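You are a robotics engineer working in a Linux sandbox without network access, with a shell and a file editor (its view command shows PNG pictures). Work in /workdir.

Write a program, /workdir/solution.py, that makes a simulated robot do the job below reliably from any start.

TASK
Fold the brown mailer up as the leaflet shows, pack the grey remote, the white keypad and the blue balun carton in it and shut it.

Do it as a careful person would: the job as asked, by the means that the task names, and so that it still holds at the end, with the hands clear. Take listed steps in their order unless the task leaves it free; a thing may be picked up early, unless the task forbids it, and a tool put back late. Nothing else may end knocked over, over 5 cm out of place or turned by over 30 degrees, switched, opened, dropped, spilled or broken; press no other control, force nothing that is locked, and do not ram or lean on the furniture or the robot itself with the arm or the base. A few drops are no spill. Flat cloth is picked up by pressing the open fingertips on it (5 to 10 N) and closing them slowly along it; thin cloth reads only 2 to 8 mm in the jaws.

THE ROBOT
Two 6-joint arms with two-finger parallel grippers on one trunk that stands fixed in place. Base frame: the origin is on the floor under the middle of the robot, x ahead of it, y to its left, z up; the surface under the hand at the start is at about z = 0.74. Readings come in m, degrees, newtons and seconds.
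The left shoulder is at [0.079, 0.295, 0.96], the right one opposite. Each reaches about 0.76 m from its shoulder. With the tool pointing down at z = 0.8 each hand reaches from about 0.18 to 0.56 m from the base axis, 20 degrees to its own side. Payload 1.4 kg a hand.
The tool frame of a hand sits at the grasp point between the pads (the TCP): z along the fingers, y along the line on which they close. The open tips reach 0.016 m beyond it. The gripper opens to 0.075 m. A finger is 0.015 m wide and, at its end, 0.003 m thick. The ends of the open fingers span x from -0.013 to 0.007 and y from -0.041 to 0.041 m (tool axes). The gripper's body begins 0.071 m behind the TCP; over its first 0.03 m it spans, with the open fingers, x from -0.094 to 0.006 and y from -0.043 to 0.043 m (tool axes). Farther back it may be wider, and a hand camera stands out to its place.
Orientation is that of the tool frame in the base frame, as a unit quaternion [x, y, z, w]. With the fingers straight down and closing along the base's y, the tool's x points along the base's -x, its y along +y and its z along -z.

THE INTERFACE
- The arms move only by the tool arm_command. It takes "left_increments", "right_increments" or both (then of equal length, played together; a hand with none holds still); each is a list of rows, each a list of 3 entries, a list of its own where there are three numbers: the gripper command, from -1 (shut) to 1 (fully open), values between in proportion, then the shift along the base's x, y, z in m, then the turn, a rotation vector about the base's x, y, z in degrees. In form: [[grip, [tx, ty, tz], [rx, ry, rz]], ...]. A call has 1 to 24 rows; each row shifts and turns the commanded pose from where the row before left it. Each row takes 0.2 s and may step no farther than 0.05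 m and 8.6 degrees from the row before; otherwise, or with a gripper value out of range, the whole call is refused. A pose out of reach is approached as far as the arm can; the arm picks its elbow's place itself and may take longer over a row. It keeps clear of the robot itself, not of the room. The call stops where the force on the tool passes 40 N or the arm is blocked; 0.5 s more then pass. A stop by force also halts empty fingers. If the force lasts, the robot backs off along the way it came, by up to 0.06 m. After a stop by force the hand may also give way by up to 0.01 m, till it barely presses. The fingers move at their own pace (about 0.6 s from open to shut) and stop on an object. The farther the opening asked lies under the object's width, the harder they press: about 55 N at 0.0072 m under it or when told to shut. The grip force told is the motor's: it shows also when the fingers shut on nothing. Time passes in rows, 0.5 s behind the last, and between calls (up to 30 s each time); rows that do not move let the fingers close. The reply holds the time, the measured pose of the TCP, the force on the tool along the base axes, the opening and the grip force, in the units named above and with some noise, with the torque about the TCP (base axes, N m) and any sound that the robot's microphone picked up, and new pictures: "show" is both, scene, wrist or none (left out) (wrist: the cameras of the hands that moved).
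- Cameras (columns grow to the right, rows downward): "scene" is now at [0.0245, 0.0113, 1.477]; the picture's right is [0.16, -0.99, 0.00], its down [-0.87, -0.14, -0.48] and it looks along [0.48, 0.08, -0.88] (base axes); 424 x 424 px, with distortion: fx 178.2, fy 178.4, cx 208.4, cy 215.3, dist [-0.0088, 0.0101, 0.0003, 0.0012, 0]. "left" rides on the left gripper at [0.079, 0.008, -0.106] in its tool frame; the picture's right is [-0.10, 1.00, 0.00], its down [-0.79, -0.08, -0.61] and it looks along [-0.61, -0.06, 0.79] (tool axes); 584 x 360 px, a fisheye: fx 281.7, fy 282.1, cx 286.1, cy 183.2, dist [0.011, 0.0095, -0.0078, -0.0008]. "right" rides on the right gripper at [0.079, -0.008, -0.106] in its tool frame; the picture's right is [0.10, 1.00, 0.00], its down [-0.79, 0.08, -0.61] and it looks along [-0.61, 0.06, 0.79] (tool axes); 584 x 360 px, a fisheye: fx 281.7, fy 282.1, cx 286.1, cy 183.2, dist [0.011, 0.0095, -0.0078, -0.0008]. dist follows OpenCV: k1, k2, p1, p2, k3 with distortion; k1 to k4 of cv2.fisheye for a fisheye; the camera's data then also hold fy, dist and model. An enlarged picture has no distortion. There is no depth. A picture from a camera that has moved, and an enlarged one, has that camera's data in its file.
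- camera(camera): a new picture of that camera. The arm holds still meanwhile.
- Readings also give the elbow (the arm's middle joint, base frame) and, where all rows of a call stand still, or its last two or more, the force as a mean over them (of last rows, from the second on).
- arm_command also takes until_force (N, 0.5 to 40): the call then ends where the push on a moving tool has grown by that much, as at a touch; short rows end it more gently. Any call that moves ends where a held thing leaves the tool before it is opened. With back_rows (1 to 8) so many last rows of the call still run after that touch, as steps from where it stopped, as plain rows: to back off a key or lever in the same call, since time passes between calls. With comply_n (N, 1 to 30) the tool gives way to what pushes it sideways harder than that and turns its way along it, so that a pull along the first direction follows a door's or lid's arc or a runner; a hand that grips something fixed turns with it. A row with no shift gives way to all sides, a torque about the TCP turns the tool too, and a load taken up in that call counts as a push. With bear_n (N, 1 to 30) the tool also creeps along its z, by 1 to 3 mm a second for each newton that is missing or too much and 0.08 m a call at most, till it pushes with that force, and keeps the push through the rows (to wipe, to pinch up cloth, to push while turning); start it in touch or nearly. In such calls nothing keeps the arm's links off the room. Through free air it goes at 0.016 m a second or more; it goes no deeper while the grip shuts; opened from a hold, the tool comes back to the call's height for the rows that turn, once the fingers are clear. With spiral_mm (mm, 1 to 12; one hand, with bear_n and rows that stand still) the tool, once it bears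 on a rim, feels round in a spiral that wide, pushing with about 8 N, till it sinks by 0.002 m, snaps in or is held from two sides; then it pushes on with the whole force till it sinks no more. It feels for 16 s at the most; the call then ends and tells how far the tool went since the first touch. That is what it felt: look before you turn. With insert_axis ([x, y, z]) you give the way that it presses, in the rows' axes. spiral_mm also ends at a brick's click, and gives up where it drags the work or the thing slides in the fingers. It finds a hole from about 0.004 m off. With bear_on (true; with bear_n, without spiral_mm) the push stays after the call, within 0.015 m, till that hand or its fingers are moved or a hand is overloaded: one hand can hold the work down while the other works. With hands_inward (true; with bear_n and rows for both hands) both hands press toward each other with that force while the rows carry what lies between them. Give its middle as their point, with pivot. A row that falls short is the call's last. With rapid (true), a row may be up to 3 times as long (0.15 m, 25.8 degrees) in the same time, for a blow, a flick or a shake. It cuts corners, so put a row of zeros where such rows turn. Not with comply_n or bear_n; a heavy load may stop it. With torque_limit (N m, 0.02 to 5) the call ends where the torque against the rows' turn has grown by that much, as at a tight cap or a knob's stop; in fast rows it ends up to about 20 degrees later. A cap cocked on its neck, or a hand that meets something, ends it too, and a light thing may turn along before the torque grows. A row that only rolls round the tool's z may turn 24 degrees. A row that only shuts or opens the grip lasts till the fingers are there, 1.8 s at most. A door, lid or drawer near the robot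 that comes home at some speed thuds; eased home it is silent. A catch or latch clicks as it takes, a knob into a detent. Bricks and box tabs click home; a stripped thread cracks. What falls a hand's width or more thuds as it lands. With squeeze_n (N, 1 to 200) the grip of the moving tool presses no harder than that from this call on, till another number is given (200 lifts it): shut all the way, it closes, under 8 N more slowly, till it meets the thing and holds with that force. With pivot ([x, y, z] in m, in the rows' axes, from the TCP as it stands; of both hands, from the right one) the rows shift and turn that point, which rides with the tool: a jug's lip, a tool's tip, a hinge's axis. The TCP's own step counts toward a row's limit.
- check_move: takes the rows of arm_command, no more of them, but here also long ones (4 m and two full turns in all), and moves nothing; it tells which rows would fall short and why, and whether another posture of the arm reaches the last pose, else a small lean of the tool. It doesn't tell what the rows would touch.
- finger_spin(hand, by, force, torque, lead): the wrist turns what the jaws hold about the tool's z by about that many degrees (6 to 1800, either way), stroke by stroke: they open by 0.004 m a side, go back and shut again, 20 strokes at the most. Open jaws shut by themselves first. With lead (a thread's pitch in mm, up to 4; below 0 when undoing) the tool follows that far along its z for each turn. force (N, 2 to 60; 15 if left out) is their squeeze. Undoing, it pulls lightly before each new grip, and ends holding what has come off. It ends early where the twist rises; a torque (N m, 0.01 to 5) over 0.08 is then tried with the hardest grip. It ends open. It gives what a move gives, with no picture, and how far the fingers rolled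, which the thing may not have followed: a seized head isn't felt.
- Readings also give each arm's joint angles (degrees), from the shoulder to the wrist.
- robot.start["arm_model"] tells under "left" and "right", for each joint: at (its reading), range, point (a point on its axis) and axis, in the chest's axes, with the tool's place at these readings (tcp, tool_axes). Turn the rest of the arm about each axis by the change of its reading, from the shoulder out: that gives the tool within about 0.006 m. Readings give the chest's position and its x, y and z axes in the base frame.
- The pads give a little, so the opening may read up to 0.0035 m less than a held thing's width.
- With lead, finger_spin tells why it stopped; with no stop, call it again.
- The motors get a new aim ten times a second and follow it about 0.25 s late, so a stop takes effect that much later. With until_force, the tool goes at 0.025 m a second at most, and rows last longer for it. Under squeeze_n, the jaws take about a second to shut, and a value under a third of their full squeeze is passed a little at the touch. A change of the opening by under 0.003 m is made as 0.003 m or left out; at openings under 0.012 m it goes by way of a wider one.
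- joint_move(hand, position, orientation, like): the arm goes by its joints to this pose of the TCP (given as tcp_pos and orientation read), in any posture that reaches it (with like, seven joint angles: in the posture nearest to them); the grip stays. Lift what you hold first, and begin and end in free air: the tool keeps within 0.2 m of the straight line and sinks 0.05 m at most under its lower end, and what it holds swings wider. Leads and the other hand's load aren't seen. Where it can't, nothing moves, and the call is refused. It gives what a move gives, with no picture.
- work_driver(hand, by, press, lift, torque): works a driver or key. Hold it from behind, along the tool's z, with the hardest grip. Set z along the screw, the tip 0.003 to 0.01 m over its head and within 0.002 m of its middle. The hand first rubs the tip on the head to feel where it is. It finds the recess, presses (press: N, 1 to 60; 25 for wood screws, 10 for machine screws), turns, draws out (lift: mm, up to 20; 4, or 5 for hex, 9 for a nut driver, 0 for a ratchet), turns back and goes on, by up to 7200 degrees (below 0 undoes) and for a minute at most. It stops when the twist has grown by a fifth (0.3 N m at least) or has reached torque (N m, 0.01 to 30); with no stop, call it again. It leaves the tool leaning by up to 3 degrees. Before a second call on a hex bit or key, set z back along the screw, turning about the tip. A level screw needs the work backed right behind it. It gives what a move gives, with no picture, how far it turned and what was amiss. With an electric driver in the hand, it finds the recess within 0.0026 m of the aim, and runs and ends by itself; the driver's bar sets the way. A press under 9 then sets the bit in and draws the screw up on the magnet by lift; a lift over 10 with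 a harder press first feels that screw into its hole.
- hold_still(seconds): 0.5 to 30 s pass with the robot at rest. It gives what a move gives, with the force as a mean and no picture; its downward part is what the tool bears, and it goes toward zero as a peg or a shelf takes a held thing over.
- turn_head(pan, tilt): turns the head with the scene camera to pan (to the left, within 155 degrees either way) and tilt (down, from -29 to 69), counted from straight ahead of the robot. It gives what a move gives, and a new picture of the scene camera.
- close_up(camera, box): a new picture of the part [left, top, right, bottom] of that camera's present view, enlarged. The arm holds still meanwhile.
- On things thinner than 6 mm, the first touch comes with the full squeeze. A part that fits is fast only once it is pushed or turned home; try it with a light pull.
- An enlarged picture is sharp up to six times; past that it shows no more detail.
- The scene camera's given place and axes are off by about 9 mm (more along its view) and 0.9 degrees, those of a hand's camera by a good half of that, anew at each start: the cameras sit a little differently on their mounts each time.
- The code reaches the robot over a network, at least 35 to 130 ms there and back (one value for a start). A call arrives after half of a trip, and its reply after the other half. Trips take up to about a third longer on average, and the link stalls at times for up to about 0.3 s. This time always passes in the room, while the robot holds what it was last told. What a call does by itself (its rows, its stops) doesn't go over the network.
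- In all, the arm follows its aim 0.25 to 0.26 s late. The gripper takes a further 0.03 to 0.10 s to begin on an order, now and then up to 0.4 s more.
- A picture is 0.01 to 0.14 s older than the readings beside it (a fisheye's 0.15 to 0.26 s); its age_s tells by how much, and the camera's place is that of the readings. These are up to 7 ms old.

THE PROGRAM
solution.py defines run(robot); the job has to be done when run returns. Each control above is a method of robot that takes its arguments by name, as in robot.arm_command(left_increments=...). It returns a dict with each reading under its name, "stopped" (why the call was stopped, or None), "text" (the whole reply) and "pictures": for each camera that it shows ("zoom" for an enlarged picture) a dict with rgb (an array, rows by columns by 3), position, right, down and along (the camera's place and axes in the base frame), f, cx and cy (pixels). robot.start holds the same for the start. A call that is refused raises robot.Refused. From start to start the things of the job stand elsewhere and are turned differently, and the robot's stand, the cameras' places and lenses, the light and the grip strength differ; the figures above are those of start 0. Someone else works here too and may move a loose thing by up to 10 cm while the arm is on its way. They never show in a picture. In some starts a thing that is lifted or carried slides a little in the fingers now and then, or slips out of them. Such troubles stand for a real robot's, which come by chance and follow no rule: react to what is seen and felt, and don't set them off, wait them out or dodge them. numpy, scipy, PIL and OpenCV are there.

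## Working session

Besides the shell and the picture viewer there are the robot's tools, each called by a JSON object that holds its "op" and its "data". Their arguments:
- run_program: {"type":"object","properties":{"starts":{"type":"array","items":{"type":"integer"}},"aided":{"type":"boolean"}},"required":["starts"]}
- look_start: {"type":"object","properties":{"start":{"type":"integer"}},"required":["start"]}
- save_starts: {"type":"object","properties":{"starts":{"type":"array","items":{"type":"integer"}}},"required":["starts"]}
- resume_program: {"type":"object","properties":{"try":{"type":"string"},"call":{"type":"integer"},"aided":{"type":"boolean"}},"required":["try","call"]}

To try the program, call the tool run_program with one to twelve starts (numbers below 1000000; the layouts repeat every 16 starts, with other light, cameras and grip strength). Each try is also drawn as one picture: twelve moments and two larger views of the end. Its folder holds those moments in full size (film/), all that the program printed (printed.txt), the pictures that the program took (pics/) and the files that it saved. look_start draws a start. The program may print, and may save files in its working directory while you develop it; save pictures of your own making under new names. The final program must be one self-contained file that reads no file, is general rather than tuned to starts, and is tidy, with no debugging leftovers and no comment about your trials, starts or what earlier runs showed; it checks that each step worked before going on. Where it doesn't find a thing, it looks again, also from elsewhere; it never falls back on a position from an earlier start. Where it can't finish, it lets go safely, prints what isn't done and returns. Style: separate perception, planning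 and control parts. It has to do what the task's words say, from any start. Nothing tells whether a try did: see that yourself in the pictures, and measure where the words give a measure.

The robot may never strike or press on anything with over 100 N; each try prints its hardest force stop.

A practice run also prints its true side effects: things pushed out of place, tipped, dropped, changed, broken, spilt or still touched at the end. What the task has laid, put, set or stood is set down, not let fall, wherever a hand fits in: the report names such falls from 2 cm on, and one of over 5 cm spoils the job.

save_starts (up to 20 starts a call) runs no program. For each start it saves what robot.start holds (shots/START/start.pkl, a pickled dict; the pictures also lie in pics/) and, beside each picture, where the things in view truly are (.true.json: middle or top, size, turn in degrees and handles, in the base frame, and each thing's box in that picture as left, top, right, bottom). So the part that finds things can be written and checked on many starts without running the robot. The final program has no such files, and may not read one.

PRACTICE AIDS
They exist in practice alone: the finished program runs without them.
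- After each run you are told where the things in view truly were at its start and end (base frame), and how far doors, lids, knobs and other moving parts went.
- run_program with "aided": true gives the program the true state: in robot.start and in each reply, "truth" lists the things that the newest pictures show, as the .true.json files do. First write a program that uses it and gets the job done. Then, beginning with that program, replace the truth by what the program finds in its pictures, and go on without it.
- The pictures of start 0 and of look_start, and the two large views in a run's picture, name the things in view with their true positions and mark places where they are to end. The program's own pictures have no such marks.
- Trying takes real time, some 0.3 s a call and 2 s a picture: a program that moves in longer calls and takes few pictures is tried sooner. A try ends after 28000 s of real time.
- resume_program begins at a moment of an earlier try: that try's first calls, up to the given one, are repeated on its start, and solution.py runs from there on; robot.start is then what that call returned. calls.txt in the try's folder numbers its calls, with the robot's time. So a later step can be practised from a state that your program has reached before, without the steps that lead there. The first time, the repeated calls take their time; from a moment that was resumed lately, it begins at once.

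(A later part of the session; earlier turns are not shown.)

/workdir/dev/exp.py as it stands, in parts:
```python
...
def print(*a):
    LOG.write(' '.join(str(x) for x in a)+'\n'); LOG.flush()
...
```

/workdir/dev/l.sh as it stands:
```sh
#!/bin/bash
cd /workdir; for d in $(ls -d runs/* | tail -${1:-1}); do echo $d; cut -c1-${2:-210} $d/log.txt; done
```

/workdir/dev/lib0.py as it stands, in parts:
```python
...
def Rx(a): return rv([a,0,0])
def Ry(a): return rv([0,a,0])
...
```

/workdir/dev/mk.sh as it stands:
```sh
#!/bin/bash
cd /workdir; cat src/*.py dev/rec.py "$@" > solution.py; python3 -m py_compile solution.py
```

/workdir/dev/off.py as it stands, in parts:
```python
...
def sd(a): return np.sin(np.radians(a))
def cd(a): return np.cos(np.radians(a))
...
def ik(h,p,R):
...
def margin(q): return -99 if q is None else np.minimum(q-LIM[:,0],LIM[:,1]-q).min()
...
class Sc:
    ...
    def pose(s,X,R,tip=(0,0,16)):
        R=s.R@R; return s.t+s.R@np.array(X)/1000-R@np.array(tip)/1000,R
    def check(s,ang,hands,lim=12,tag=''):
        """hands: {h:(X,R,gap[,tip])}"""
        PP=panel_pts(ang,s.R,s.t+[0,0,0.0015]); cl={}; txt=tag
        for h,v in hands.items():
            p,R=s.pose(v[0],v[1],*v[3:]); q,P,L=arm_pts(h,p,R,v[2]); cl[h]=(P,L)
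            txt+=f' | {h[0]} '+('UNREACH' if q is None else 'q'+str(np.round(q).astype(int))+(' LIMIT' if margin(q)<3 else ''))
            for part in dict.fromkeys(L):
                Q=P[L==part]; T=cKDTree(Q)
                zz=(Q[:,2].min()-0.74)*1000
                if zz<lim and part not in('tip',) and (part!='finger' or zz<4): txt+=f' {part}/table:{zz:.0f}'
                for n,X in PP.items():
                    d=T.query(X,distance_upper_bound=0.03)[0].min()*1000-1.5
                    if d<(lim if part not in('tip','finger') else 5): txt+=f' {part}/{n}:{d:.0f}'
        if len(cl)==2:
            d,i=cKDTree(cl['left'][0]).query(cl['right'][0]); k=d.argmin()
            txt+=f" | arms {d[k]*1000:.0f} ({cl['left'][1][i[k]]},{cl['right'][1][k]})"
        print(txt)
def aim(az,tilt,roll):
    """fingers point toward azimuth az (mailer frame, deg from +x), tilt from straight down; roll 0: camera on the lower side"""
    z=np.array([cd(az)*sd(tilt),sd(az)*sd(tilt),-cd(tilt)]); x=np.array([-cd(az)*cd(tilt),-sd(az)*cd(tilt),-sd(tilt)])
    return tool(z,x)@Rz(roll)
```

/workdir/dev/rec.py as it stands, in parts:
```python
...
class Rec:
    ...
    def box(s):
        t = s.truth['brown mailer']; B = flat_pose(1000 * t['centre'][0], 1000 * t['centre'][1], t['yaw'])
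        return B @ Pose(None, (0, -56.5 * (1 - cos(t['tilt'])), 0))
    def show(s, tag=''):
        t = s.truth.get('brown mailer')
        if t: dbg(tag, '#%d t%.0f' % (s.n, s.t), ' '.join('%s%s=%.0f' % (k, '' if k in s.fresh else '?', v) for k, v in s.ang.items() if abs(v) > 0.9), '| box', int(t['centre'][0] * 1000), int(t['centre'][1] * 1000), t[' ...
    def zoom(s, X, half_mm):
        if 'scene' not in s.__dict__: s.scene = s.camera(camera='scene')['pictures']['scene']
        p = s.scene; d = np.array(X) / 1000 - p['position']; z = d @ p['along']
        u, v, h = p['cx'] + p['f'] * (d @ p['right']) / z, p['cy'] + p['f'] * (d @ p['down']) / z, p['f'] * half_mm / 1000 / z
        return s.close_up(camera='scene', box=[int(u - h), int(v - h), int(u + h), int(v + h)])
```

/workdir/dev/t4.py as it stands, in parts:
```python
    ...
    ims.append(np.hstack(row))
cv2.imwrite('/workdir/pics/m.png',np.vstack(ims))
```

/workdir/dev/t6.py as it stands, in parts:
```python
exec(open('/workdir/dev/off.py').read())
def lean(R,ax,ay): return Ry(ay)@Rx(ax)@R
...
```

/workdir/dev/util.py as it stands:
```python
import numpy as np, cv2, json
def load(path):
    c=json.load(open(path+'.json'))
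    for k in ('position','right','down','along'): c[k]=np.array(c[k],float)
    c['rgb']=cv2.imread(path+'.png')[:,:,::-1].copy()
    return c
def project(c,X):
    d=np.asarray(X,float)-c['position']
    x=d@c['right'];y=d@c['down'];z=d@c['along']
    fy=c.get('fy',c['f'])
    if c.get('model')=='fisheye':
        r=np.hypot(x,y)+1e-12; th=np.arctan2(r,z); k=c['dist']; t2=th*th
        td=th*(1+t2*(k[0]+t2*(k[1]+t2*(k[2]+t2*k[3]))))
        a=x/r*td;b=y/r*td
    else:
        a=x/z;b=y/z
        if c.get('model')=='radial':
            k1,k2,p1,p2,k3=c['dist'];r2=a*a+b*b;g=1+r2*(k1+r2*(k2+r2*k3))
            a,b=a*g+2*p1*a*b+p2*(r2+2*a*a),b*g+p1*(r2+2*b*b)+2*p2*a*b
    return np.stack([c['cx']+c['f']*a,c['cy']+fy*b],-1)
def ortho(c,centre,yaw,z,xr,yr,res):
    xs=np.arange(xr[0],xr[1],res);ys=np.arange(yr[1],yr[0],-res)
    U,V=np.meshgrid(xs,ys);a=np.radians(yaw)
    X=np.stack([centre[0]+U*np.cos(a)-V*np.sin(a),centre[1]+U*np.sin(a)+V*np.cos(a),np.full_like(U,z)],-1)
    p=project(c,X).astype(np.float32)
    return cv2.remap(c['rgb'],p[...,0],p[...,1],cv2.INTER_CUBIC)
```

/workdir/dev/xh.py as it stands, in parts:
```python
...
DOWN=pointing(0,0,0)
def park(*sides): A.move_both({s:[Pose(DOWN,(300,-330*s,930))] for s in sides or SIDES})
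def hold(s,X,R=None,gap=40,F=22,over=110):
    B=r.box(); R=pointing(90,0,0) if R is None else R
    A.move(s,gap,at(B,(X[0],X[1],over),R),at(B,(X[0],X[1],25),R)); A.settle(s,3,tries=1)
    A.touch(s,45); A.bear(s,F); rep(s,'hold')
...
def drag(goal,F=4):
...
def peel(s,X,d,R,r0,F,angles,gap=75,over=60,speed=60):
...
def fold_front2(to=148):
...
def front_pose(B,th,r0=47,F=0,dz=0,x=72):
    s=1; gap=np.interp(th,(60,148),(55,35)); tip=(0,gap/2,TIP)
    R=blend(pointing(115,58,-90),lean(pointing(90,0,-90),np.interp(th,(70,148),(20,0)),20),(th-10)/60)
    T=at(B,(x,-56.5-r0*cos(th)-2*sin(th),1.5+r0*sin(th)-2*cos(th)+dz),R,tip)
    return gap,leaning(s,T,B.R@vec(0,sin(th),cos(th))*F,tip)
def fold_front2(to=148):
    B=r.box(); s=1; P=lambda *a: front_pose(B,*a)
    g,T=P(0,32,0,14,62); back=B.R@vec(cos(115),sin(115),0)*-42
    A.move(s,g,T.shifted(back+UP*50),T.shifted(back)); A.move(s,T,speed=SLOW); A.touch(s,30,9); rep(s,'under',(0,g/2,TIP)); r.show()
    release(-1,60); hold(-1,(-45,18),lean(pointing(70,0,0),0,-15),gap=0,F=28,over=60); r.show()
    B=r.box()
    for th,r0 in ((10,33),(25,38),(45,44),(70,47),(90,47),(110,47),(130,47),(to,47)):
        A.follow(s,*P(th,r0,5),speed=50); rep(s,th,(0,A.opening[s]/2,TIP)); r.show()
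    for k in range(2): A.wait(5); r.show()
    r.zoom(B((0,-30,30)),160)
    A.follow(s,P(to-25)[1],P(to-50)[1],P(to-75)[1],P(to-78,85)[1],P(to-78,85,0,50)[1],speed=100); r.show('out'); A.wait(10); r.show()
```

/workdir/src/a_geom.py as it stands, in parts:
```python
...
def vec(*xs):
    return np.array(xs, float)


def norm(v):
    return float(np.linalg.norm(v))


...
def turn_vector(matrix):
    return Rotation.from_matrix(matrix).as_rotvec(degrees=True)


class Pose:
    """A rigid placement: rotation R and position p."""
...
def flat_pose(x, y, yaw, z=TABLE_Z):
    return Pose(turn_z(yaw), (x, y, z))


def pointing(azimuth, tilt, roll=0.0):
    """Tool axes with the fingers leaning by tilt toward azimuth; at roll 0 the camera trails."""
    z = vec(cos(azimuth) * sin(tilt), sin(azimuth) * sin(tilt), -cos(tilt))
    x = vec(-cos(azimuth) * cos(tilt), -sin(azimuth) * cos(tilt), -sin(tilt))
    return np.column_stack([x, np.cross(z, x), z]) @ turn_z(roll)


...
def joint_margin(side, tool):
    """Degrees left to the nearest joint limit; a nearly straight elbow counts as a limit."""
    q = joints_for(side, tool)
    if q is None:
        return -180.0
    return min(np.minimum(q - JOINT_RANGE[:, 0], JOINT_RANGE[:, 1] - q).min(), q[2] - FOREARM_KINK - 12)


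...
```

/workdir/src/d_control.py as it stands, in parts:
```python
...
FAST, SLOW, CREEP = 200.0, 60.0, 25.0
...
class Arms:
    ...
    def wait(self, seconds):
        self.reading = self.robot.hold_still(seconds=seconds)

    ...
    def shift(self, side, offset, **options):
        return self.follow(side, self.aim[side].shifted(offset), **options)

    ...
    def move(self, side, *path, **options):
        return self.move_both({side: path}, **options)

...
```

```bash
cd /workdir; dev/l.sh
```

```text
runs/041_start8
  NOTE 2 right hand out of reach, approached as far as the arm can : row 7 (row 7: the arm would meet the robot's body; short by 0.009 m and 4.0 degrees)
  NOTE 3 right hand out of reach, approached as far as the arm can : row 5 (row 5: the arm would meet the robot's body; short by 0.005 m and 0.0 degrees)
  NOTE 4 right hand out of reach, approached as far as the arm can : row 1 (row 1: the arm would meet the robot's body; short by 0.004 m and 0.0 degrees)
under tip [ 65.9 -99.2  27.5] err [0. 0. 0.] rot [0. 0. 0.] F [ 0.9 -1.3  5. ] oF [-7.5  0.2 27.2]
 #4 t120 back=11 outerL=2 outerR=2 | box 405 -12 -86.0 tilt 11
hold tip [-42.7  20.    2. ] err [ 0.5 -1.5 -4.7] rot [-1.1  0.7 -0.1] F [-7.5  1.2 29.7] oF [ 0.2  0.3 -0.4]
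 #9 t127 back=12 | box 403 -14 -86.0 
  NOTE 10 right hand out of reach, approached as far as the arm can : row 1 (row 1: the arm would meet the robot's body; short by 0.006 m and 1.0 degrees)
10 tip [ 64.7 -98.   26.7] err [0. 0. 0.] rot [0. 0. 0.] F [-0.5 -0.9  3.9] oF [-7.5 -0.4 29. ]
 #10 t128 back=12 | box 403 -14 -86.0 
25 tip [ 69.6 -78.2  30.1] err [-1.5  4.7  6.8] rot [ 2.3  0.5 -0.3] F [ 0.6 -1.2 -3.8] oF [-7.1  0.3 29. ]
 #11 t129 back=12 | box 403 -14 -86.0 
45 tip [ 66.4 -66.6  46.2] err [-4.6 10.3  8.4] rot [ 3.6  0.8 -0.1] F [-0.8 -0.3 -3.8] oF [-7.4 -0.4 29. ]
 #12 t130 back=12 | box 403 -14 -86.0 
70 tip [ 69.5 -51.6  55.8] err [-2.5  9.2  6.9] rot [3.1 0.1 0. ] F [ 2.2 -4.1  0.8] oF [-6.8  0.4 28.4]
 #13 t131 back=12 | box 403 -14 -86.0 
90 tip [ 70.2 -39.5  55.1] err [-2.1  6.   3.6] rot [ 1.6  0.5 -1.2] F [ 2.1 -3.6  0. ] oF [-7.1  1.1 28.4]
 #14 t132 back=12 | box 403 -14 -86.0 
110 tip [ 71.2 -26.2  49.9] err [-1.9  4.4  2.3] rot [ 1.7  0.3 -1.1] F [ 1.1 -4.3  0.7] oF [-6.6  1.4 29.3]
 #15 t133 back=12 | box 403 -14 -86.0 
130 tip [ 73.5 -14.1  40.4] err [-0.1  4.4  2.2] rot [ 1.6  0.1 -1.1] F [ 1.1 -4.9  0.8] oF [-5.9  1.2 28.3]
 #16 t134 back=12 | box 403 -14 -86.0 
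148 tip [73.5 -8.2 28.7] err [-0.5  3.1  2.4] rot [ 1.2 -0.1 -0.8] F [ 0.9 -5.6  0.9] oF [-6.5  1.6 29.7]
 #17 t135 back=12 | box 403 -14 -86.0 
 #18 t140 back=12 | box 403 -14 -86.0 
 #19 t146 back=12 | box 403 -14 -86.0 
out #22 t148 back=12 | box 403 -14 -86.0 
 #23 t159 back=12 | box 403 -15 -86.0 
```

```bash
cd /workdir; cat > dev/x6.py <<'E'
def body():
    rng=np.random.default_rng(0); out=[]
    park(); A.move(-1,Pose(DOWN,(300,480,1000)))
    T0=A.aim[1]
    while len(out)<500:
        R=pointing(rng.uniform(-40,110),rng.uniform(0,80),rng.uniform(-110,110)); T=Pose(R,(rng.uniform(170,360),rng.uniform(-330,80),rng.uniform(750,960)))
        if joint_margin(1,T)<4: continue
        q=r._r.check_move(right_increments=[[1,((T.p-T0.p)/1000).tolist(),turn_vector(T.R@T0.R.T).tolist()]])
        out.append((T.R,T.p,q['text']))
    _pickle.dump(out,open('body.pkl','wb'))
E
dev/mk.sh dev/xh.py dev/x6.py
```

```text
(no output)
```

{"op": "run_program", "data": {"starts": [8]}}

```text
start 8: the program ran to its end; ended at 35 s after 503 calls; force stops 0; side effects: none; picture: runs/042_start8/film.png
truly, at the start (base frame, m): brown mailer middle [0.404, -0.056, 0.741], turned -81.0 degrees; grey remote middle [0.433, 0.285, 0.748], turned -63.0 degrees; brown mailer inside top [0.408, -0.055, 0.743], turned -81.0 degrees; white keypad middle [0.31, -0.368, 0.748], turned 151.0 degrees; blue balun carton middle [0.486, -0.356, 0.748], turned 136.0 degrees; brown mailer left front ear middle [0.298, 0.049, 0.741], turned to -0.0 degrees (shut 90.0, open 0.0); brown mailer right front ear middle [0.334, -0.188, 0.741], turned to -0.0 degrees (shut 90.0, open 0.0); brown mailer left outer wall middle [0.384, 0.075, 0.741], turned to -0.0 degrees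 (shut 90.0, open 0.0); brown mailer left wall top middle [0.378, 0.111, 0.741], turned to 0.0 degrees (shut 90.0, open 0.0); brown mailer front wall middle [0.315, -0.069, 0.741], turned to 0.0 degrees (shut 90.0, open 0.0); brown mailer right wall top middle [0.429, -0.223, 0.741], turned to 0.0 degrees (shut 90.0, open 0.0); brown mailer right inner wall middle [0.435, -0.259, 0.741], turned to 0.0 degrees (shut 90.0, open 0.0); brown mailer left inner wall middle [0.372, 0.147, 0.741], turned to 0.0 degrees (shut 90.0, open 0.0); brown mailer right outer wall middle [0.424, -0.186, 0.741], turned to -0.0 degrees (shut 90.0, open 0.0); brown mailer left back ear middle [0.473, 0.076, 0.741], turned to 0.0 degrees (shut 90.0, open 0.0); brown mailer right back ear middle [0.509, -0.161, 0.741], turned to 0.0 degrees (shut 90.0, open 0.0)
truly, at the end (base frame, m): brown mailer middle [0.404, -0.056, 0.741], turned -81.0 degrees; grey remote middle [0.433, 0.285, 0.748], turned -63.0 degrees; brown mailer inside top [0.408, -0.055, 0.743], turned -81.0 degrees; white keypad middle [0.31, -0.368, 0.748], turned 151.0 degrees; blue balun carton middle [0.486, -0.356, 0.748], turned 136.0 degrees; brown mailer right front ear middle [0.334, -0.188, 0.741], turned to -0.0 degrees (shut 90.0, open 0.0); brown mailer right inner wall middle [0.435, -0.259, 0.741], turned to 0.0 degrees (shut 90.0, open 0.0); brown mailer right wall top middle [0.429, -0.223, 0.741], turned to 0.0 degrees (shut 90.0, open 0.0); brown mailer right outer wall middle [0.424, -0.186, 0.741], turned to -0.0 degrees (shut 90.0, open 0.0); brown mailer front wall middle [0.315, -0.069, 0.741], turned to 0.0 degrees (shut 90.0, open 0.0); brown mailer right back ear middle [0.509, -0.161, 0.741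], turned to 0.0 degrees (shut 90.0, open 0.0); brown mailer back wall middle [0.493, -0.042, 0.741], turned to -0.0 degrees (shut 90.0, open 0.0); brown mailer right lid wing middle [0.597, -0.139, 0.741], turned to 0.0 degrees (shut 90.0, open 0.0); leaflet middle [0.69, -0.416, 0.873], turned -101.0 degrees; brown mailer left front ear middle [0.298, 0.049, 0.741], turned to -0.0 degrees (shut 90.0, open 0.0); brown mailer left inner wall middle [0.372, 0.147, 0.741], turned to 0.0 degrees (shut 90.0, open 0.0)
truly, parts that move: brown mailer left front ear turns from 90 (shut) to 0 (open) degrees: -0 at the start, -0 to -0 on the way, -0 at the end; brown mailer right front ear turns from 90 (shut) to 0 (open) degrees: -0 at the start, -0 to -0 on the way, -0 at the end; brown mailer left outer wall turns from 90 (shut) to 0 (open) degrees: -0 at the start, -0 to -0 on the way, -0 at the end; brown mailer left wall top turns from 90 (shut) to 0 (open) degrees: 0 at the start, 0 to 0 on the way, 0 at the end; brown mailer front wall turns from 90 (shut) to 0 (open) degrees: 0 at the start, 0 to 0 on the way, 0 at the end; brown mailer right wall top turns from 90 (shut) to 0 (open) degrees: 0 at the start, 0 to 0 on the way, 0 at the end; brown mailer right inner wall turns from 90 (shut) to 0 (open) degrees: 0 at the start, 0 to 0 on the way, 0 at the end; brown mailer left inner wall turns from 90 (shut) to 0 (open) degrees: 0 at the start, 0 to 0 on the way, 0 at the end
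```

```bash
cd /workdir; python3 - <<'E'
import pickle,glob,collections,re
o=pickle.load(open(sorted(glob.glob('/workdir/runs/*'))[-1]+'/body.pkl','rb'))
c=collections.Counter(re.sub(r'[-\d.]+','#',t)[:260] for _,_,t in o)
for k,v in c.most_common(8): print(v,k)
E
```

```text
366 every row is in reach
71 right hand would fall short: row # (row #: the arm would meet the robot's body; short by # m and # degrees; no clear posture reaches the last pose from here; it does with the tool turned by [#, #, #] degrees about the base axes)
58 right hand would fall short: row # (row #: the arm would meet the robot's body; short by # m and # degrees; no clear posture reaches the last pose from here)
5 right hand would fall short: row # (row #: the arm would meet the robot's body; short by # m and # degrees; another posture of the arm reaches the last pose)
```

```bash
cd /workdir; cat > dev/t7.py <<'E'
exec(open('/workdir/dev/off.py').read())
o=pickle.load(open('/workdir/runs/042_start8/body.pkl','rb'))
bad=np.array(['short' in t for _,_,t in o])
W=[];C=[];J=[]
for R,p,t in o:
    q,j=ik('right',p/1000,R); W.append(j['W']*1000); C.append(p+R@[82,0,-120]); J.append(j['J4']*1000)
im=np.full((760,1140,3),255,np.uint8)
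for k,X in enumerate((W,C,J)):
    X=np.array(X)
    for x,b in zip(X,bad):
        col=(0,0,255) if b else (0,160,0)
        cv2.circle(im,(int(k*380+100+x[0]*0.6),int(60-x[1]*0.6+40)),2,col,-1)
        cv2.circle(im,(int(k*380+100+x[0]*0.6),int(740-(x[2]-700)*0.6)),2,col,-1)
    for g in range(0,401,100): cv2.line(im,(int(k*380+100+g*0.6),0),(int(k*380+100+g*0.6),760),(200,200,200))
for g in range(-400,101,100): cv2.line(im,(0,int(100-g*0.6)),(1140,int(100-g*0.6)),(200,200,200)); cv2.putText(im,str(g),(0,int(100-g*0.6)),0,0.4,0)
for g in range(700,1201,100): cv2.line(im,(0,int(740-(g-700)*0.6)),(1140,int(740-(g-700)*0.6)),(200,200,200)); cv2.putText(im,str(g),(0,int(740-(g-700)*0.6)),0,0.4,0)
cv2.imwrite('/workdir/pics/m.png',im)
E
python3 dev/t7.py
```

```text
(no output)
```

View /workdir/pics/m.png

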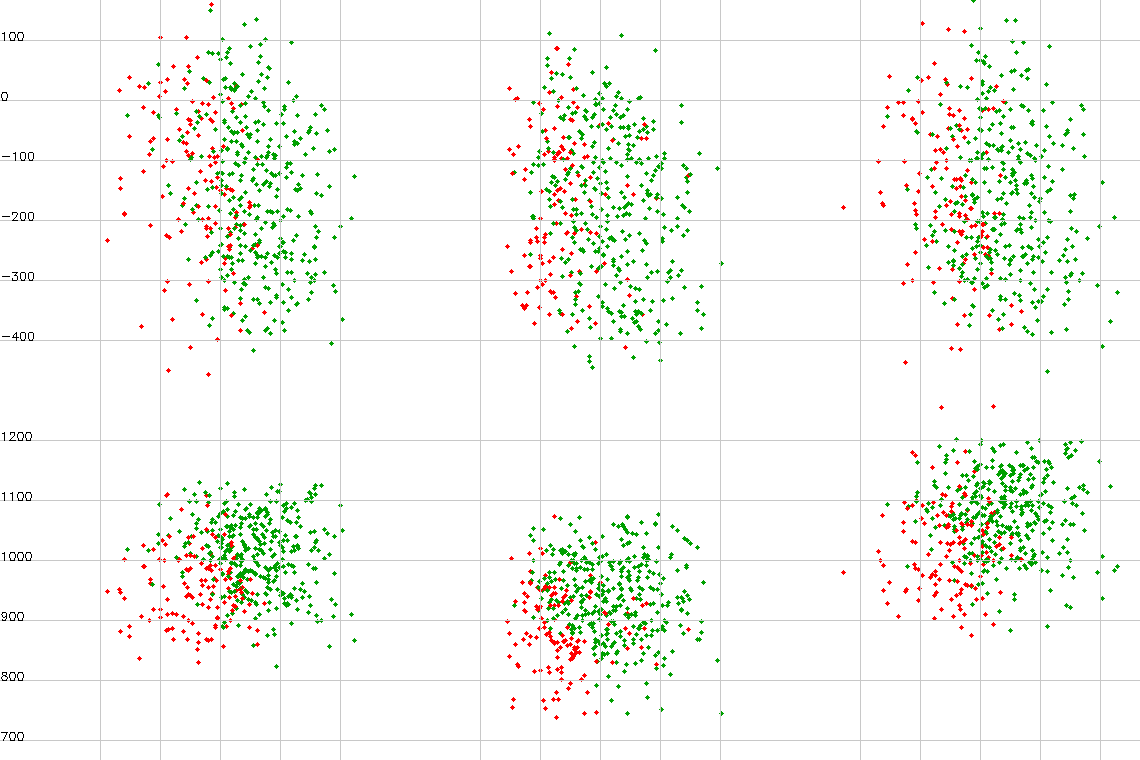

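```bash
cd /workdir; cat > dev/t7.py <<'E'
exec(open('/workdir/dev/off.py').read())
from scipy.optimize import minimize
o=pickle.load(open('/workdir/runs/042_start8/body.pkl','rb'))
o=[x for x in o if 'another posture' not in x[2]]
bad=np.array(['short' in t for _,_,t in o])
# spheres on the hand
loc={'tip':(0,0,0),'motL':(-80,-35,-80),'motR':(-80,35,-80),'railL':(-10,-35,-80),'railR':(-10,35,-80),'cam':(82,0,-120),'W':(-44,0,-166)}
P={k:[] for k in list(loc)+['W2','J4','F']}
for R,p,t in o:
    q,j=ik('right',p/1000,R)
    for k,v in loc.items(): P[k].append(p+R@v)
    P['W2'].append((j['W']-0.035*j['x0'])*1000); P['J4'].append(j['J4']*1000); P['F'].append((j['J4']+j['E'])*500)
K=list(P); P=np.array([P[k] for k in K])
def dist(x):
    X0,Z0,Y0,sx,sr,sz=x[:6]; rad=x[6:]
    d=np.stack([P[...,0]-X0,P[...,2]-Z0,np.abs(P[...,1])-Y0],-1); box=np.linalg.norm(np.maximum(d,0),axis=-1)+np.minimum(d.max(-1),0)
    sh=np.linalg.norm(np.stack([P[...,0]-sx,P[...,1]+300,np.maximum(P[...,2]-sz,0)],-1),axis=-1)-sr
    return np.minimum(box,sh)-rad[:,None]
x0=np.r_[150,850,350,60,60,980,10,15,15,15,15,30,45,35,45,40]
def loss(x):
    d=dist(x).min(0); return np.logaddexp(0,np.where(bad,d,-d)/4).sum()+((x-x0)[6:]**2).sum()/400
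best=min((minimize(loss,x0+np.r_[np.random.randn(6)*30,np.zeros(10)],method='Powell') for _ in range(6)),key=lambda r:r.fun)
x=best.x; d=dist(x); print(best.fun,x[:6],dict(zip(K,x[6:].round()))); print('wrong',((d.min(0)<0)!=bad).sum(),d.min(0)[(d.min(0)<0)!=bad])
import collections; print(collections.Counter(K[i] for i in d.argmin(0)[bad]))
E
python3 dev/t7.py
```

```text
34.08336688867216 [170.4 868.4 542.6  14.9 111.3 950.4] {'tip': np.float64(19.0), 'motL': np.float64(16.0), 'motR': np.float64(18.0), 'railL': np.float64(11.0), 'railR': np.float64(32.0), 'cam': np.float64(9.0), 'W': np.float64(32.0), 'W2': np.float64(35.0), 'J4': np.float64(41.0), 'F': np.float64(39.0)}
wrong 14 [10.1  1.7  1.  -9.7 -0.7  5.8  0.8  2.9 -0.4 -7.1 -8.3 12.  -0.1 -0.6]
Counter({'cam': 70, 'railR': 27, 'tip': 15, 'motR': 9, 'W': 6, 'W2': 1, 'motL': 1})
```

```bash
cd /workdir; cat >> dev/off.py <<'E'
_LOC=np.array([(0,0,0),(-80,-35,-80),(-80,35,-80),(-10,-35,-80),(-10,35,-80),(82,0,-120),(-44,0,-166)],float); _RAD=np.array([19,17,17,25,25,10,33.])
def body_gap(h,p,R):
    P=p*1000+_LOC@R.T; d=np.stack([P[:,0]-170.4,P[:,2]-868.4],-1); box=np.linalg.norm(np.maximum(d,0),axis=-1)+np.minimum(d.max(-1),0)
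    sh=np.linalg.norm(np.stack([P[:,0]-15,np.abs(P[:,1])-300,np.maximum(P[:,2]-950,0)],-1),axis=-1)-111
    return (np.minimum(box,sh)-_RAD).min()
def lean(R,ax,ay): return Ry(ay)@Rx(ax)@R
E
python3 - <<'E'
s=open('/workdir/dev/off.py').read()
s=s.replace("            for part in dict.fromkeys(L):","            if body_gap(h,p,R)<20: txt+=' BODY:%.0f'%body_gap(h,p,R)\n            for part in dict.fromkeys(L):")
open('/workdir/dev/off.py','w').write(s)
E
cat > dev/t6.py <<'E'
exec(open('/workdir/dev/off.py').read())
S=Sc(0.405)
for roll in (-90,90):
 for tilt in (45,52,58):
  o=[]
  for az in (75,90,105,120,135,150):
    R=aim(az,tilt,roll); d=np.array([cd(az),sd(az),0]); tip=(0,-np.sign(R[2,1])*27,16); X=np.array([50,-92,3.]); back=35/sd(az)
    o.append('%d:%.0f/%.0f(%.0f)'%(az,body_gap('right',*S.pose(X,R,tip)),body_gap('right',*S.pose(X-d*back+[0,0,12],R,tip)),margin(ik('right',*S.pose(X,R,tip))[0])))
  print(roll,tilt,*o)
E
python3 dev/t6.py
```

```text
-90 45 75:20/2(44) 90:7/1(46) 105:1/-1(36) 120:1/-13(27) 135:8/-18(22) 150:20/-15(19)
-90 52 75:-1/-13(37) 90:-15/-13(42) 105:-21/-13(32) 120:-20/-19(23) 135:-10/-23(17) 150:9/-19(15)
-90 58 75:-14/-27(31) 90:-30/-27(36) 105:-37/-27(29) 120:-34/-27(19) 135:-21/-27(6) 150:1/-27(4)
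90 45 75:1/-1(-41) 90:7/1(-18) 105:20/2(3) 120:25/-8(19) 135:20/-8(22) 150:23/-8(28)
90 52 75:-21/-13(-44) 90:-15/-13(-17) 105:-1/-13(4) 120:13/-18(15) 135:11/-18(17) 150:16/-18(23)
90 58 75:-37/-27(-46) 90:-30/-27(-16) 105:-14/-27(5) 120:4/-28(3) 135:3/-28(7) 150:11/-24(20)
```

```bash
cd /workdir; cat > dev/t6.py <<'E'
exec(open('/workdir/dev/off.py').read())
for cx,cy,yaw in ((0.42,0,-70),(0.43,0,-65),(0.44,0,-75)):
 S=Sc(cx,cy,yaw); print(cx,cy,yaw)
 for tilt in (50,58):
  o=[]
  for az in (75,90,105,120):
    R=aim(az,tilt,-90); d=np.array([cd(az),sd(az),0]); tip=(0,-np.sign(R[2,1])*27,16); X=np.array([62,-90,3.]); back=35/sd(az)
    o.append('%d:%.0f/%.0f(%.0f)'%(az,body_gap('right',*S.pose(X,R,tip)),body_gap('right',*S.pose(X-d*back+[0,0,12],R,tip)),margin(ik('right',*S.pose(X,R,tip))[0])))
  print(tilt,*o)
 for H in (((-15,92,3),lean(aim(30,0,0),0,-25),0),):
  for th in (0,42):
    S.check({},{'left':H,'right':((45,56.5-179.5*cd(th),179.5*sd(th)),lean(aim(90,7,-90),0,8),75,(0,37.5,16))},tag=str((th)))
E
python3 dev/t6.py; cat dev/t2.py; python3 dev/t2.py
```

```text
0.42 0 -70
50 75:29/2(35) 90:25/1(26) 105:29/7(20) 120:42/21(18)
58 75:10/-24(32) 90:7/-24(21) 105:13/-15(9) 120:30/4(6)
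0 | l q[ 25  57  72  33  73 -12] tip/back:-0 | r q[ 42  34 115  22  85 -68] tip/front:-0 | arms 85 (rail,finger)
42 | l q[ 25  57  72  33  73 -12] tip/back:-0 | r q[ 39  29  91  51  85 -70] | arms 52 (wrist,finger)
0.43 0 -65
50 75:44/14(33) 90:43/17(26) 105:50/27(21) 120:66/46(13)
58 75:26/-9(29) 90:26/-5(17) 105:36/8(9) 120:55/32(12)
0 | l q[24 57 73 31 74 -8] tip/back:-0 | r q[ 39  35 112  24  84 -75] tip/front:-0 | arms 85 (rail,finger)
42 | l q[24 57 73 31 74 -8] tip/back:-0 | r q[ 37  31  88  53  84 -77] | arms 54 (wrist,finger)
0.44 0 -75
50 75:45/14(42) 90:37/10(32) 105:39/13(25) 120:49/25(21)
58 75:26/-10(38) 90:19/-14(28) 105:22/-8(15) 120:36/7(9)
0 | l q[ 24  65  56  42  71 -18] tip/back:-0 | r q[ 41  36 110  24  86 -63] tip/front:-0 | arms 85 (rail,finger)
42 | l q[ 24  65  56  42  71 -18] tip/back:-0 | r q[ 38  32  86  53  85 -66] | arms 50 (fore,finger)
exec(open('/workdir/dev/off.py').read()); exec(open('/workdir/dev/util.py').read())
ims=[]
for k in range(16):
    c=load(f'/workdir/shots/{k}/pics/000_scene')
    res=0.0035
    im=ortho(c,(0,0),-90,0.74,(-0.7,0.7),(0.08,1.0),res)[:,:,::-1].copy()
    def px(p): return (int((-p[1]+0.7)/res),int((1.0-p[0])/res))
    T={t['name']:t for t in json.load(open(f'/workdir/shots/{k}/pics/000_scene.true.json'))['things']}
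    m=T['brown mailer']
    for n,(R,t) in frames({},Rz(m['yaw']),m['centre']).items():
        X=np.c_[PANELS[n][3],np.zeros(len(PANELS[n][3]))]@R.T+t
        cv2.polylines(im,[np.array([px(p) for p in X])],True,(255,0,0),1)
    for n,t in T.items():
        if 'mailer' not in n and 'centre' in t:
            X=np.array([[1,1,0],[1,-1,0],[-1,-1,0],[-1,1,0]])*np.array(t['size'])/2@Rz(t['yaw']).T+t['centre']
            cv2.polylines(im,[np.array([px(p) for p in X])],True,(0,0,255),1)
    for x in (0.2,0.4,0.6,0.8): cv2.line(im,px((x,0.7)),px((x,0.65)),(0,255,0),1); cv2.drawMarker(im,px((x,0)),(0,255,0),0,5)
    cv2.putText(im,str(k),(5,15),0,0.5,(0,0,255),1)
    ims.append(im)
cv2.imwrite('/workdir/pics/m.png',np.vstack([np.hstack(ims[i:i+4]) for i in range(0,16,4)]))
```

View /workdir/pics/m.png

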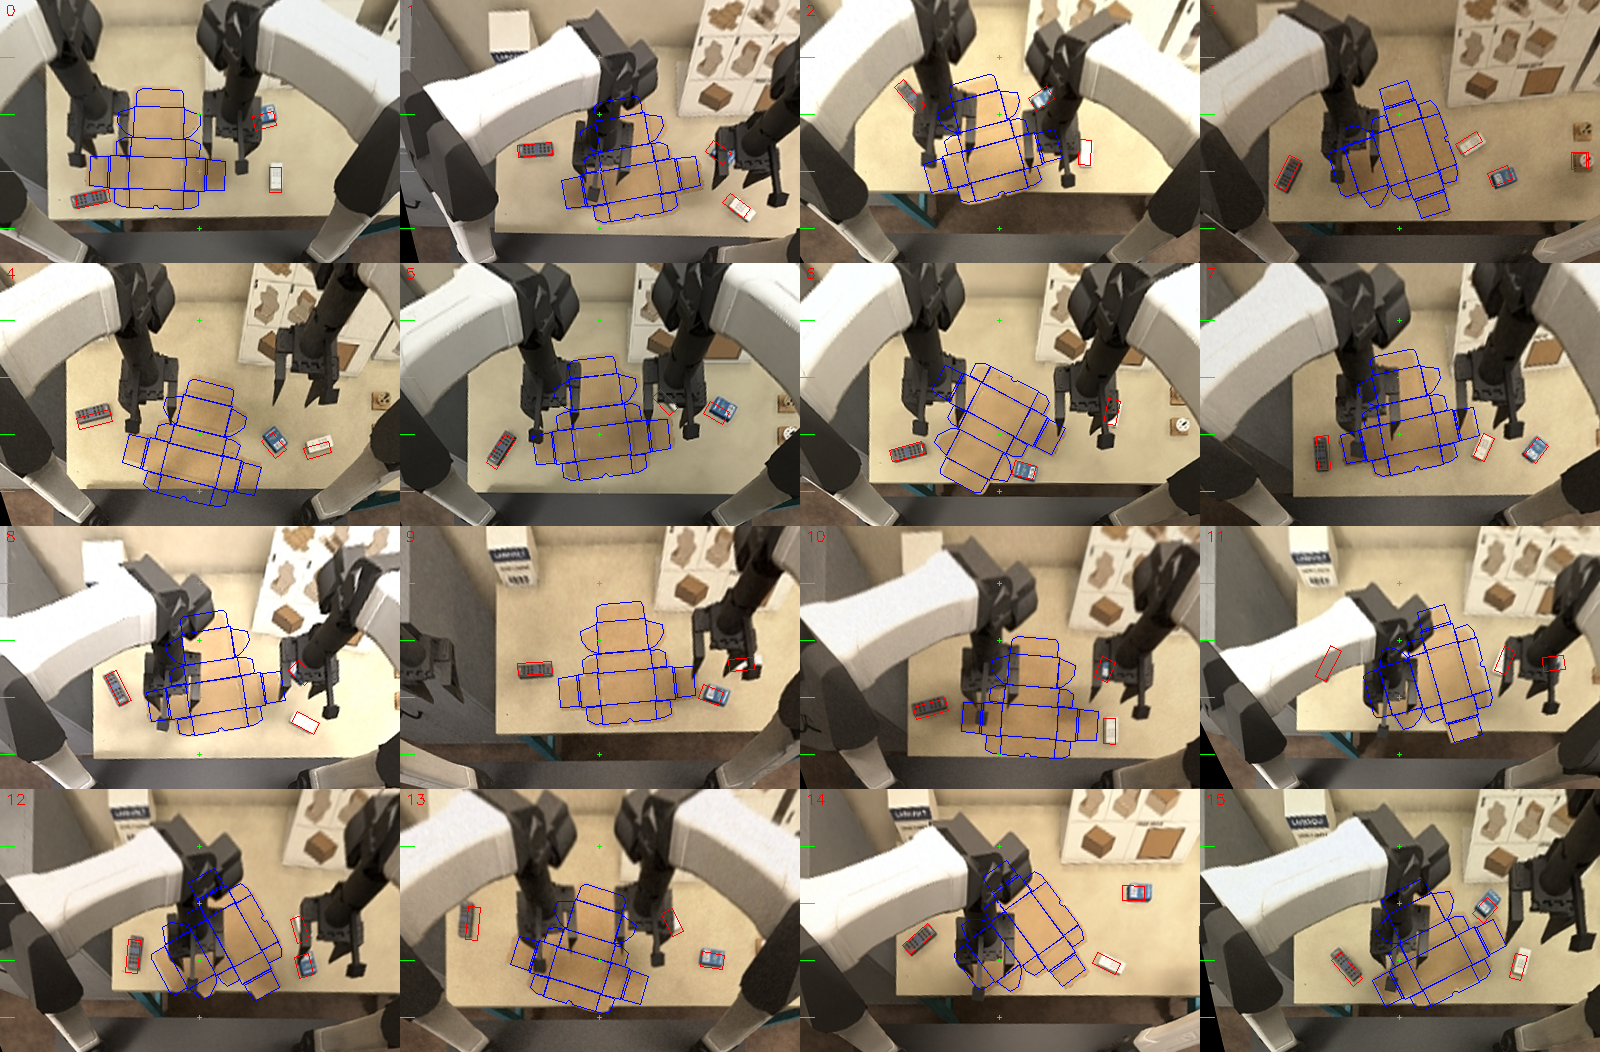

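```bash
cd /workdir; sed -i 's/R=blend(pointing(115,58,-90)/R=blend(pointing(110,56,-90)/; s/back=B.R@vec(cos(115),sin(115),0)\*-42/back=B.R@vec(cos(110),sin(110),0)*-40/' dev/xh.py
cat > dev/x5.py <<'E'
def body():
    park(); r.camera(camera='scene')
    drag(flat_pose(442,0,-67)); park(1)
    hold(-1,(-15,92),lean(pointing(30,0,0),0,-25),gap=0,F=26,over=60)
    for tilt,F in ((7,13),(4,13),(7,15)):
        ok=peel(1,(45,-123),(0,1),lean(pointing(90,tilt,-90),0,8),179.5,F,angles=(2,5,10,16,24,32,44),over=70)
        if ok: A.wait(6); r.show()
        A.shift(1,r.box().R@vec(0,-50,20),speed=FAST); r.show('let go')
        if ok: break
    fold_front2()
    park(1); r.zoom(r.box()((0,0,30)),200)
E
dev/mk.sh dev/xh.py dev/x5.py
```

```text
(no output)
```

{"op": "run_program", "data": {"starts": [8], "aided": true}}

```text
start 8: the program ran to its end; ended at 146 s after 79 calls; force stops 0; side effects: spares box is still touched; picture: runs/043_start8/film.png
truly, at the start (base frame, m): brown mailer middle [0.404, -0.056, 0.741], turned -81.0 degrees; grey remote middle [0.433, 0.285, 0.748], turned -63.0 degrees; brown mailer inside top [0.408, -0.055, 0.743], turned -81.0 degrees; white keypad middle [0.31, -0.368, 0.748], turned 151.0 degrees; blue balun carton middle [0.486, -0.356, 0.748], turned 136.0 degrees; brown mailer left front ear middle [0.298, 0.049, 0.741], turned to -0.0 degrees (shut 90.0, open 0.0); brown mailer right front ear middle [0.334, -0.188, 0.741], turned to -0.0 degrees (shut 90.0, open 0.0); brown mailer left outer wall middle [0.384, 0.075, 0.741], turned to -0.0 degrees (shut 90.0, open 0.0); brown mailer left wall top middle [0.378, 0.111, 0.741], turned to 0.0 degrees (shut 90.0, open 0.0); brown mailer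 front wall middle [0.315, -0.069, 0.741], turned to 0.0 degrees (shut 90.0, open 0.0); brown mailer right wall top middle [0.429, -0.223, 0.741], turned to 0.0 degrees (shut 90.0, open 0.0); brown mailer right inner wall middle [0.435, -0.259, 0.741], turned to 0.0 degrees (shut 90.0, open 0.0); brown mailer left inner wall middle [0.372, 0.147, 0.741], turned to 0.0 degrees (shut 90.0, open 0.0); brown mailer right outer wall middle [0.424, -0.186, 0.741], turned to -0.0 degrees (shut 90.0, open 0.0); brown mailer left back ear middle [0.473, 0.076, 0.741], turned to 0.0 degrees (shut 90.0, open 0.0); brown mailer right back ear middle [0.509, -0.161, 0.741], turned to 0.0 degrees (shut 90.0, open 0.0)
truly, at the end (base frame, m): brown mailer middle [0.44, -0.013, 0.741], turned -66.0 degrees; grey remote middle [0.433, 0.285, 0.748], turned -63.0 degrees; brown mailer inside top [0.443, -0.011, 0.743], turned -66.0 degrees; white keypad middle [0.31, -0.368, 0.748], turned 151.0 degrees; blue balun carton middle [0.486, -0.356, 0.748], turned 136.0 degrees; brown mailer back wall middle [0.521, 0.023, 0.751], turned to 16.2 degrees (shut 90.0, open 0.0); brown mailer left outer wall middle [0.387, 0.108, 0.742], turned to 0.1 degrees (shut 90.0, open 0.0); brown mailer left back ear middle [0.471, 0.132, 0.751], turned to 0.2 degrees (shut 90.0, open 0.0); brown mailer front wall middle [0.385, -0.037, 0.775], turned to 84.1 degrees (shut 90.0, open 0.0); brown mailer left front ear middle [0.337, 0.073, 0.773], turned to -0.3 degrees (shut 90.0, open 0.0); brown mailer left wall top middle [0.372, 0.142, 0.742], turned to -0.0 degrees (shut 90.0, open 0.0); brown mailer lid middle [0.599, 0.057, 0.775], turned to -0.4 degrees (shut 90.0, open 0.0); brown mailer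 left lid wing middle [0.554, 0.159, 0.775], turned to 0.3 degrees (shut 90.0, open 0.0); brown mailer left inner wall middle [0.357, 0.175, 0.742], turned to -0.0 degrees (shut 90.0, open 0.0); brown mailer right back ear middle [0.568, -0.088, 0.75], turned to 0.1 degrees (shut 90.0, open 0.0); brown mailer right outer wall middle [0.493, -0.134, 0.742], turned to 0.0 degrees (shut 90.0, open 0.0)
truly, parts that move: brown mailer left front ear turns from 90 (shut) to 0 (open) degrees: -0 at the start, -13.6 to 0.1 on the way, -0.3 at the end; brown mailer right front ear turns from 90 (shut) to 0 (open) degrees: -0 at the start, -13.6 to -0 on the way, -0.3 at the end; brown mailer left outer wall turns from 90 (shut) to 0 (open) degrees: -0 at the start, -0 to 2.5 on the way, 0.1 at the end; brown mailer left wall top turns from 90 (shut) to 0 (open) degrees: 0 at the start, 0 to 0 on the way, -0 at the end; brown mailer front wall turns from 90 (shut) to 0 (open) degrees: 0 at the start, 0 to 141.6 on the way, 84.1 at the end; brown mailer right wall top turns from 90 (shut) to 0 (open) degrees: 0 at the start, 0 to 0 on the way, -0 at the end; brown mailer right inner wall turns from 90 (shut) to 0 (open) degrees: 0 at the start, 0 to 0 on the way, -0 at the end; brown mailer left inner wall turns from 90 (shut) to 0 (open) degrees: 0 at the start, 0 to 0 on the way, -0 at the end
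```

```bash
cd /workdir; dev/l.sh 1 150
```

```text
runs/043_start8
[-4.2 -2.6 -0.6] [ 0.8 -2.9  3.8]
drag [48.9 80.9  0. ] 19 #8 t14  | box 430 -18 -74.0 
[-7.6 -4.2  1.2] [ 5.5 -7.1  6.8]
drag [14.9 27.1  0. ] 9 #13 t21  | box 430 -10 -74.0 
[-9.6 -6.3  6. ] [ 6.1 -5.3  7.9]
drag [14.9 16.4  0. ] 9 #18 t29  | box 435 -9 -72.0 
[-10.1  -6.7   6.4] [ 5.7 -4.6  9.3]
drag [ 8.5 14.2  0. ] 7 #23 t37  | box 435 -8 -71.0 
[-10.2  -6.2   7.1] [ 5.1 -4.6  9.4]
drag [ 8.7 12.4  0. ] 5 #28 t45  | box 436 -8 -71.0 
[-11.1  -5.6   5.7] [ 6.5 -5.1  7.9]
drag [ 7.3 12.4  0. ] 5 #33 t53  | box 436 -8 -71.0 
[-11.   -5.6   6.2] [ 7.  -4.6  8.4]
drag [ 7.3 12.4  0. ] 5 #38 t60  | box 437 -8 -70.0 
[-10.   -7.2   6.2] [ 5.9 -4.8  5.9]
drag [ 6.2 12.   0. ] 4 #43 t68  | box 437 -7 -70.0 
hold tip [-10.5  91.3   3.6] err [ 2.6 -1.4 -5.3] rot [-1.1  1.2 -0.1] F [-10.   -1.2  25.1] oF [-0.4  1.1 -0.1]
peel F 13 [  44.9 -133.6   -1.3] [  46.2 -128.8   -0.7] [ 49.  -76.4 120.8] sink 3.7
 #53 t89 outerL=2 front=7 outerR=1 back=40 | box 452 -4 -70.0 tilt 40
 #54 t95 outerL=2 front=7 outerR=1 back=40 | box 452 -4 -70.0 tilt 40
let go #55 t96 outerL=2 outerR?=1 back=12 | box 440 -8 -70.0 tilt 12
  NOTE 58 the right forearm leant on something, up to 31 N : 
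under tip [ 59.7 -80.5  -4.6] err [0. 0. 0.] rot [0. 0. 0.] F [ 0.1 -0.7 17.6] oF [-7.7  0.2 26.8]
 #58 t102 outerL=2 outerR=2 back=17 | box 441 -8 -70.0 tilt 17
  STOP 59 stopped in row 2 (right hand): the arm was blocked (forearm on the robot's body); the comm
  NOTE 59 the right forearm leant on something, up to 46 N : 
  NOTE 59 hardest press of base, trunk or arm so far : 46 N
  NOTE 60 the right forearm leant on something, up to 20 N : 
  NOTE 60 hardest press of base, trunk or arm so far : 46 N
  NOTE 61 the right forearm leant on something, up to 16 N : 
  NOTE 61 hardest press of base, trunk or arm so far : 46 N
  NOTE 62 the right forearm leant on something, up to 15 N : 
  NOTE 62 hardest press of base, trunk or arm so far : 46 N
  NOTE 63 the right forearm leant on something, up to 11 N : 
  NOTE 63 hardest press of base, trunk or arm so far : 46 N
hold tip [-39.2  22.9   2.6] err [  0.4  -2.5 -11. ] rot [-1.2  1.1 -0.2] F [-7.1 -0.5 24.4] oF [1.  1.4 0.1]
 #63 t109 front=24 back=16 | box 434 -10 -69.0 
  NOTE 64 the right forearm leant on something, up to 9 N : 
  NOTE 64 hardest press of base, trunk or arm so far : 46 N
10 tip [ 66.1 -92.3   3.1] err [ -1.7  -6.3 -11.7] rot [-2.8  1.4 -0.6] F [ -2.   -0.9 -10.9] oF [-4.8  2.6 25.7]
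 #64 t110 front=29 back=16 | box 436 -11 -68.0 
  NOTE 65 hardest press of base, trunk or arm so far : 46 N
25 tip [ 65.6 -94.2  18.9] err [ 0.2 -6.  -6.3] rot [-1.5  0.1 -0.1] F [-1.  -2.2 -8.3] oF [-7.7  2.6 26.8]
 #65 t111 front=41 back=16 | box 438 -12 -67.0 
  NOTE 66 hardest press of base, trunk or arm so far : 46 N
45 tip [ 64.9 -87.7  38.5] err [ 0.7 -3.2 -0.7] rot [ 0.5 -0.5 -0.3] F [-1.  -2.8 -4.5] oF [-5.6  3.2 26. ]
 #66 t112 front=58 back=16 | box 439 -12 -66.0 
  NOTE 67 hardest press of base, trunk or arm so far : 46 N
70 tip [ 64.5 -76.   52.1] err [-0.6 -5.7  1.8] rot [-0.4 -0.6 -0.6] F [-1.3 -7.6  0.4] oF [-6.4  3.4 27.8]
 #67 t114 front=75 back=16 | box 440 -12 -66.0 
  NOTE 68 hardest press of base, trunk or arm so far : 46 N
90 tip [ 64.6 -59.3  55. ] err [-1.2 -4.5  2.7] rot [-0.4 -0.1 -1.5] F [-0.6 -8.   2.6] oF [-6.4  3.1 27.2]
 #68 t114 front=91 back=16 | box 440 -12 -66.0 
  NOTE 69 hardest press of base, trunk or arm so far : 46 N
110 tip [ 65.4 -43.4  52.8] err [-1.5 -3.5  4.7] rot [-0.1 -0.  -1.5] F [-0.7 -7.7  3.5] oF [-5.8  2.9 28.2]
 #69 t115 front=108 back=16 | box 440 -12 -66.0 
  NOTE 70 hardest press of base, trunk or arm so far : 46 N
130 tip [ 65.8 -26.   44.9] err [-1.8  1.4  6.8] rot [ 1.2  0.2 -1.5] F [-1.5 -6.8  2.7] oF [-6.4  2.6 28.8]
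 #70 t116 front=128 back=16 | box 440 -12 -66.0 
  NOTE 71 hardest press of base, trunk or arm so far : 46 N
148 tip [ 66.1 -17.1  36.8] err [-1.9  2.9 10.8] rot [ 1.3  0.2 -1.4] F [-1.7 -6.3 11.3] oF [-6.1  2.7 27.6]
 #71 t118 fearL=-10 fearR=-10 front=141 back=16 | box 440 -12 -66.0 
  NOTE 72 hardest press of base, trunk or arm so far : 46 N
 #72 t123 fearL=-13 fearR=-13 front=141 back=16 | box 440 -12 -66.0 
  NOTE 73 hardest press of base, trunk or arm so far : 46 N
 #73 t129 fearL=-14 fearR=-14 front=142 back=16 | box 440 -12 -66.0 
  NOTE 76 hardest press of base, trunk or arm so far : 46 N
out #76 t131 front=84 back=16 | box 440 -13 -66.0 
  NOTE 77 hardest press of base, trunk or arm so far : 46 N
 #77 t142 front=84 back=16 | box 440 -13 -66.0 
  NOTE 78 hardest press of base, trunk or arm so far : 46 N
```

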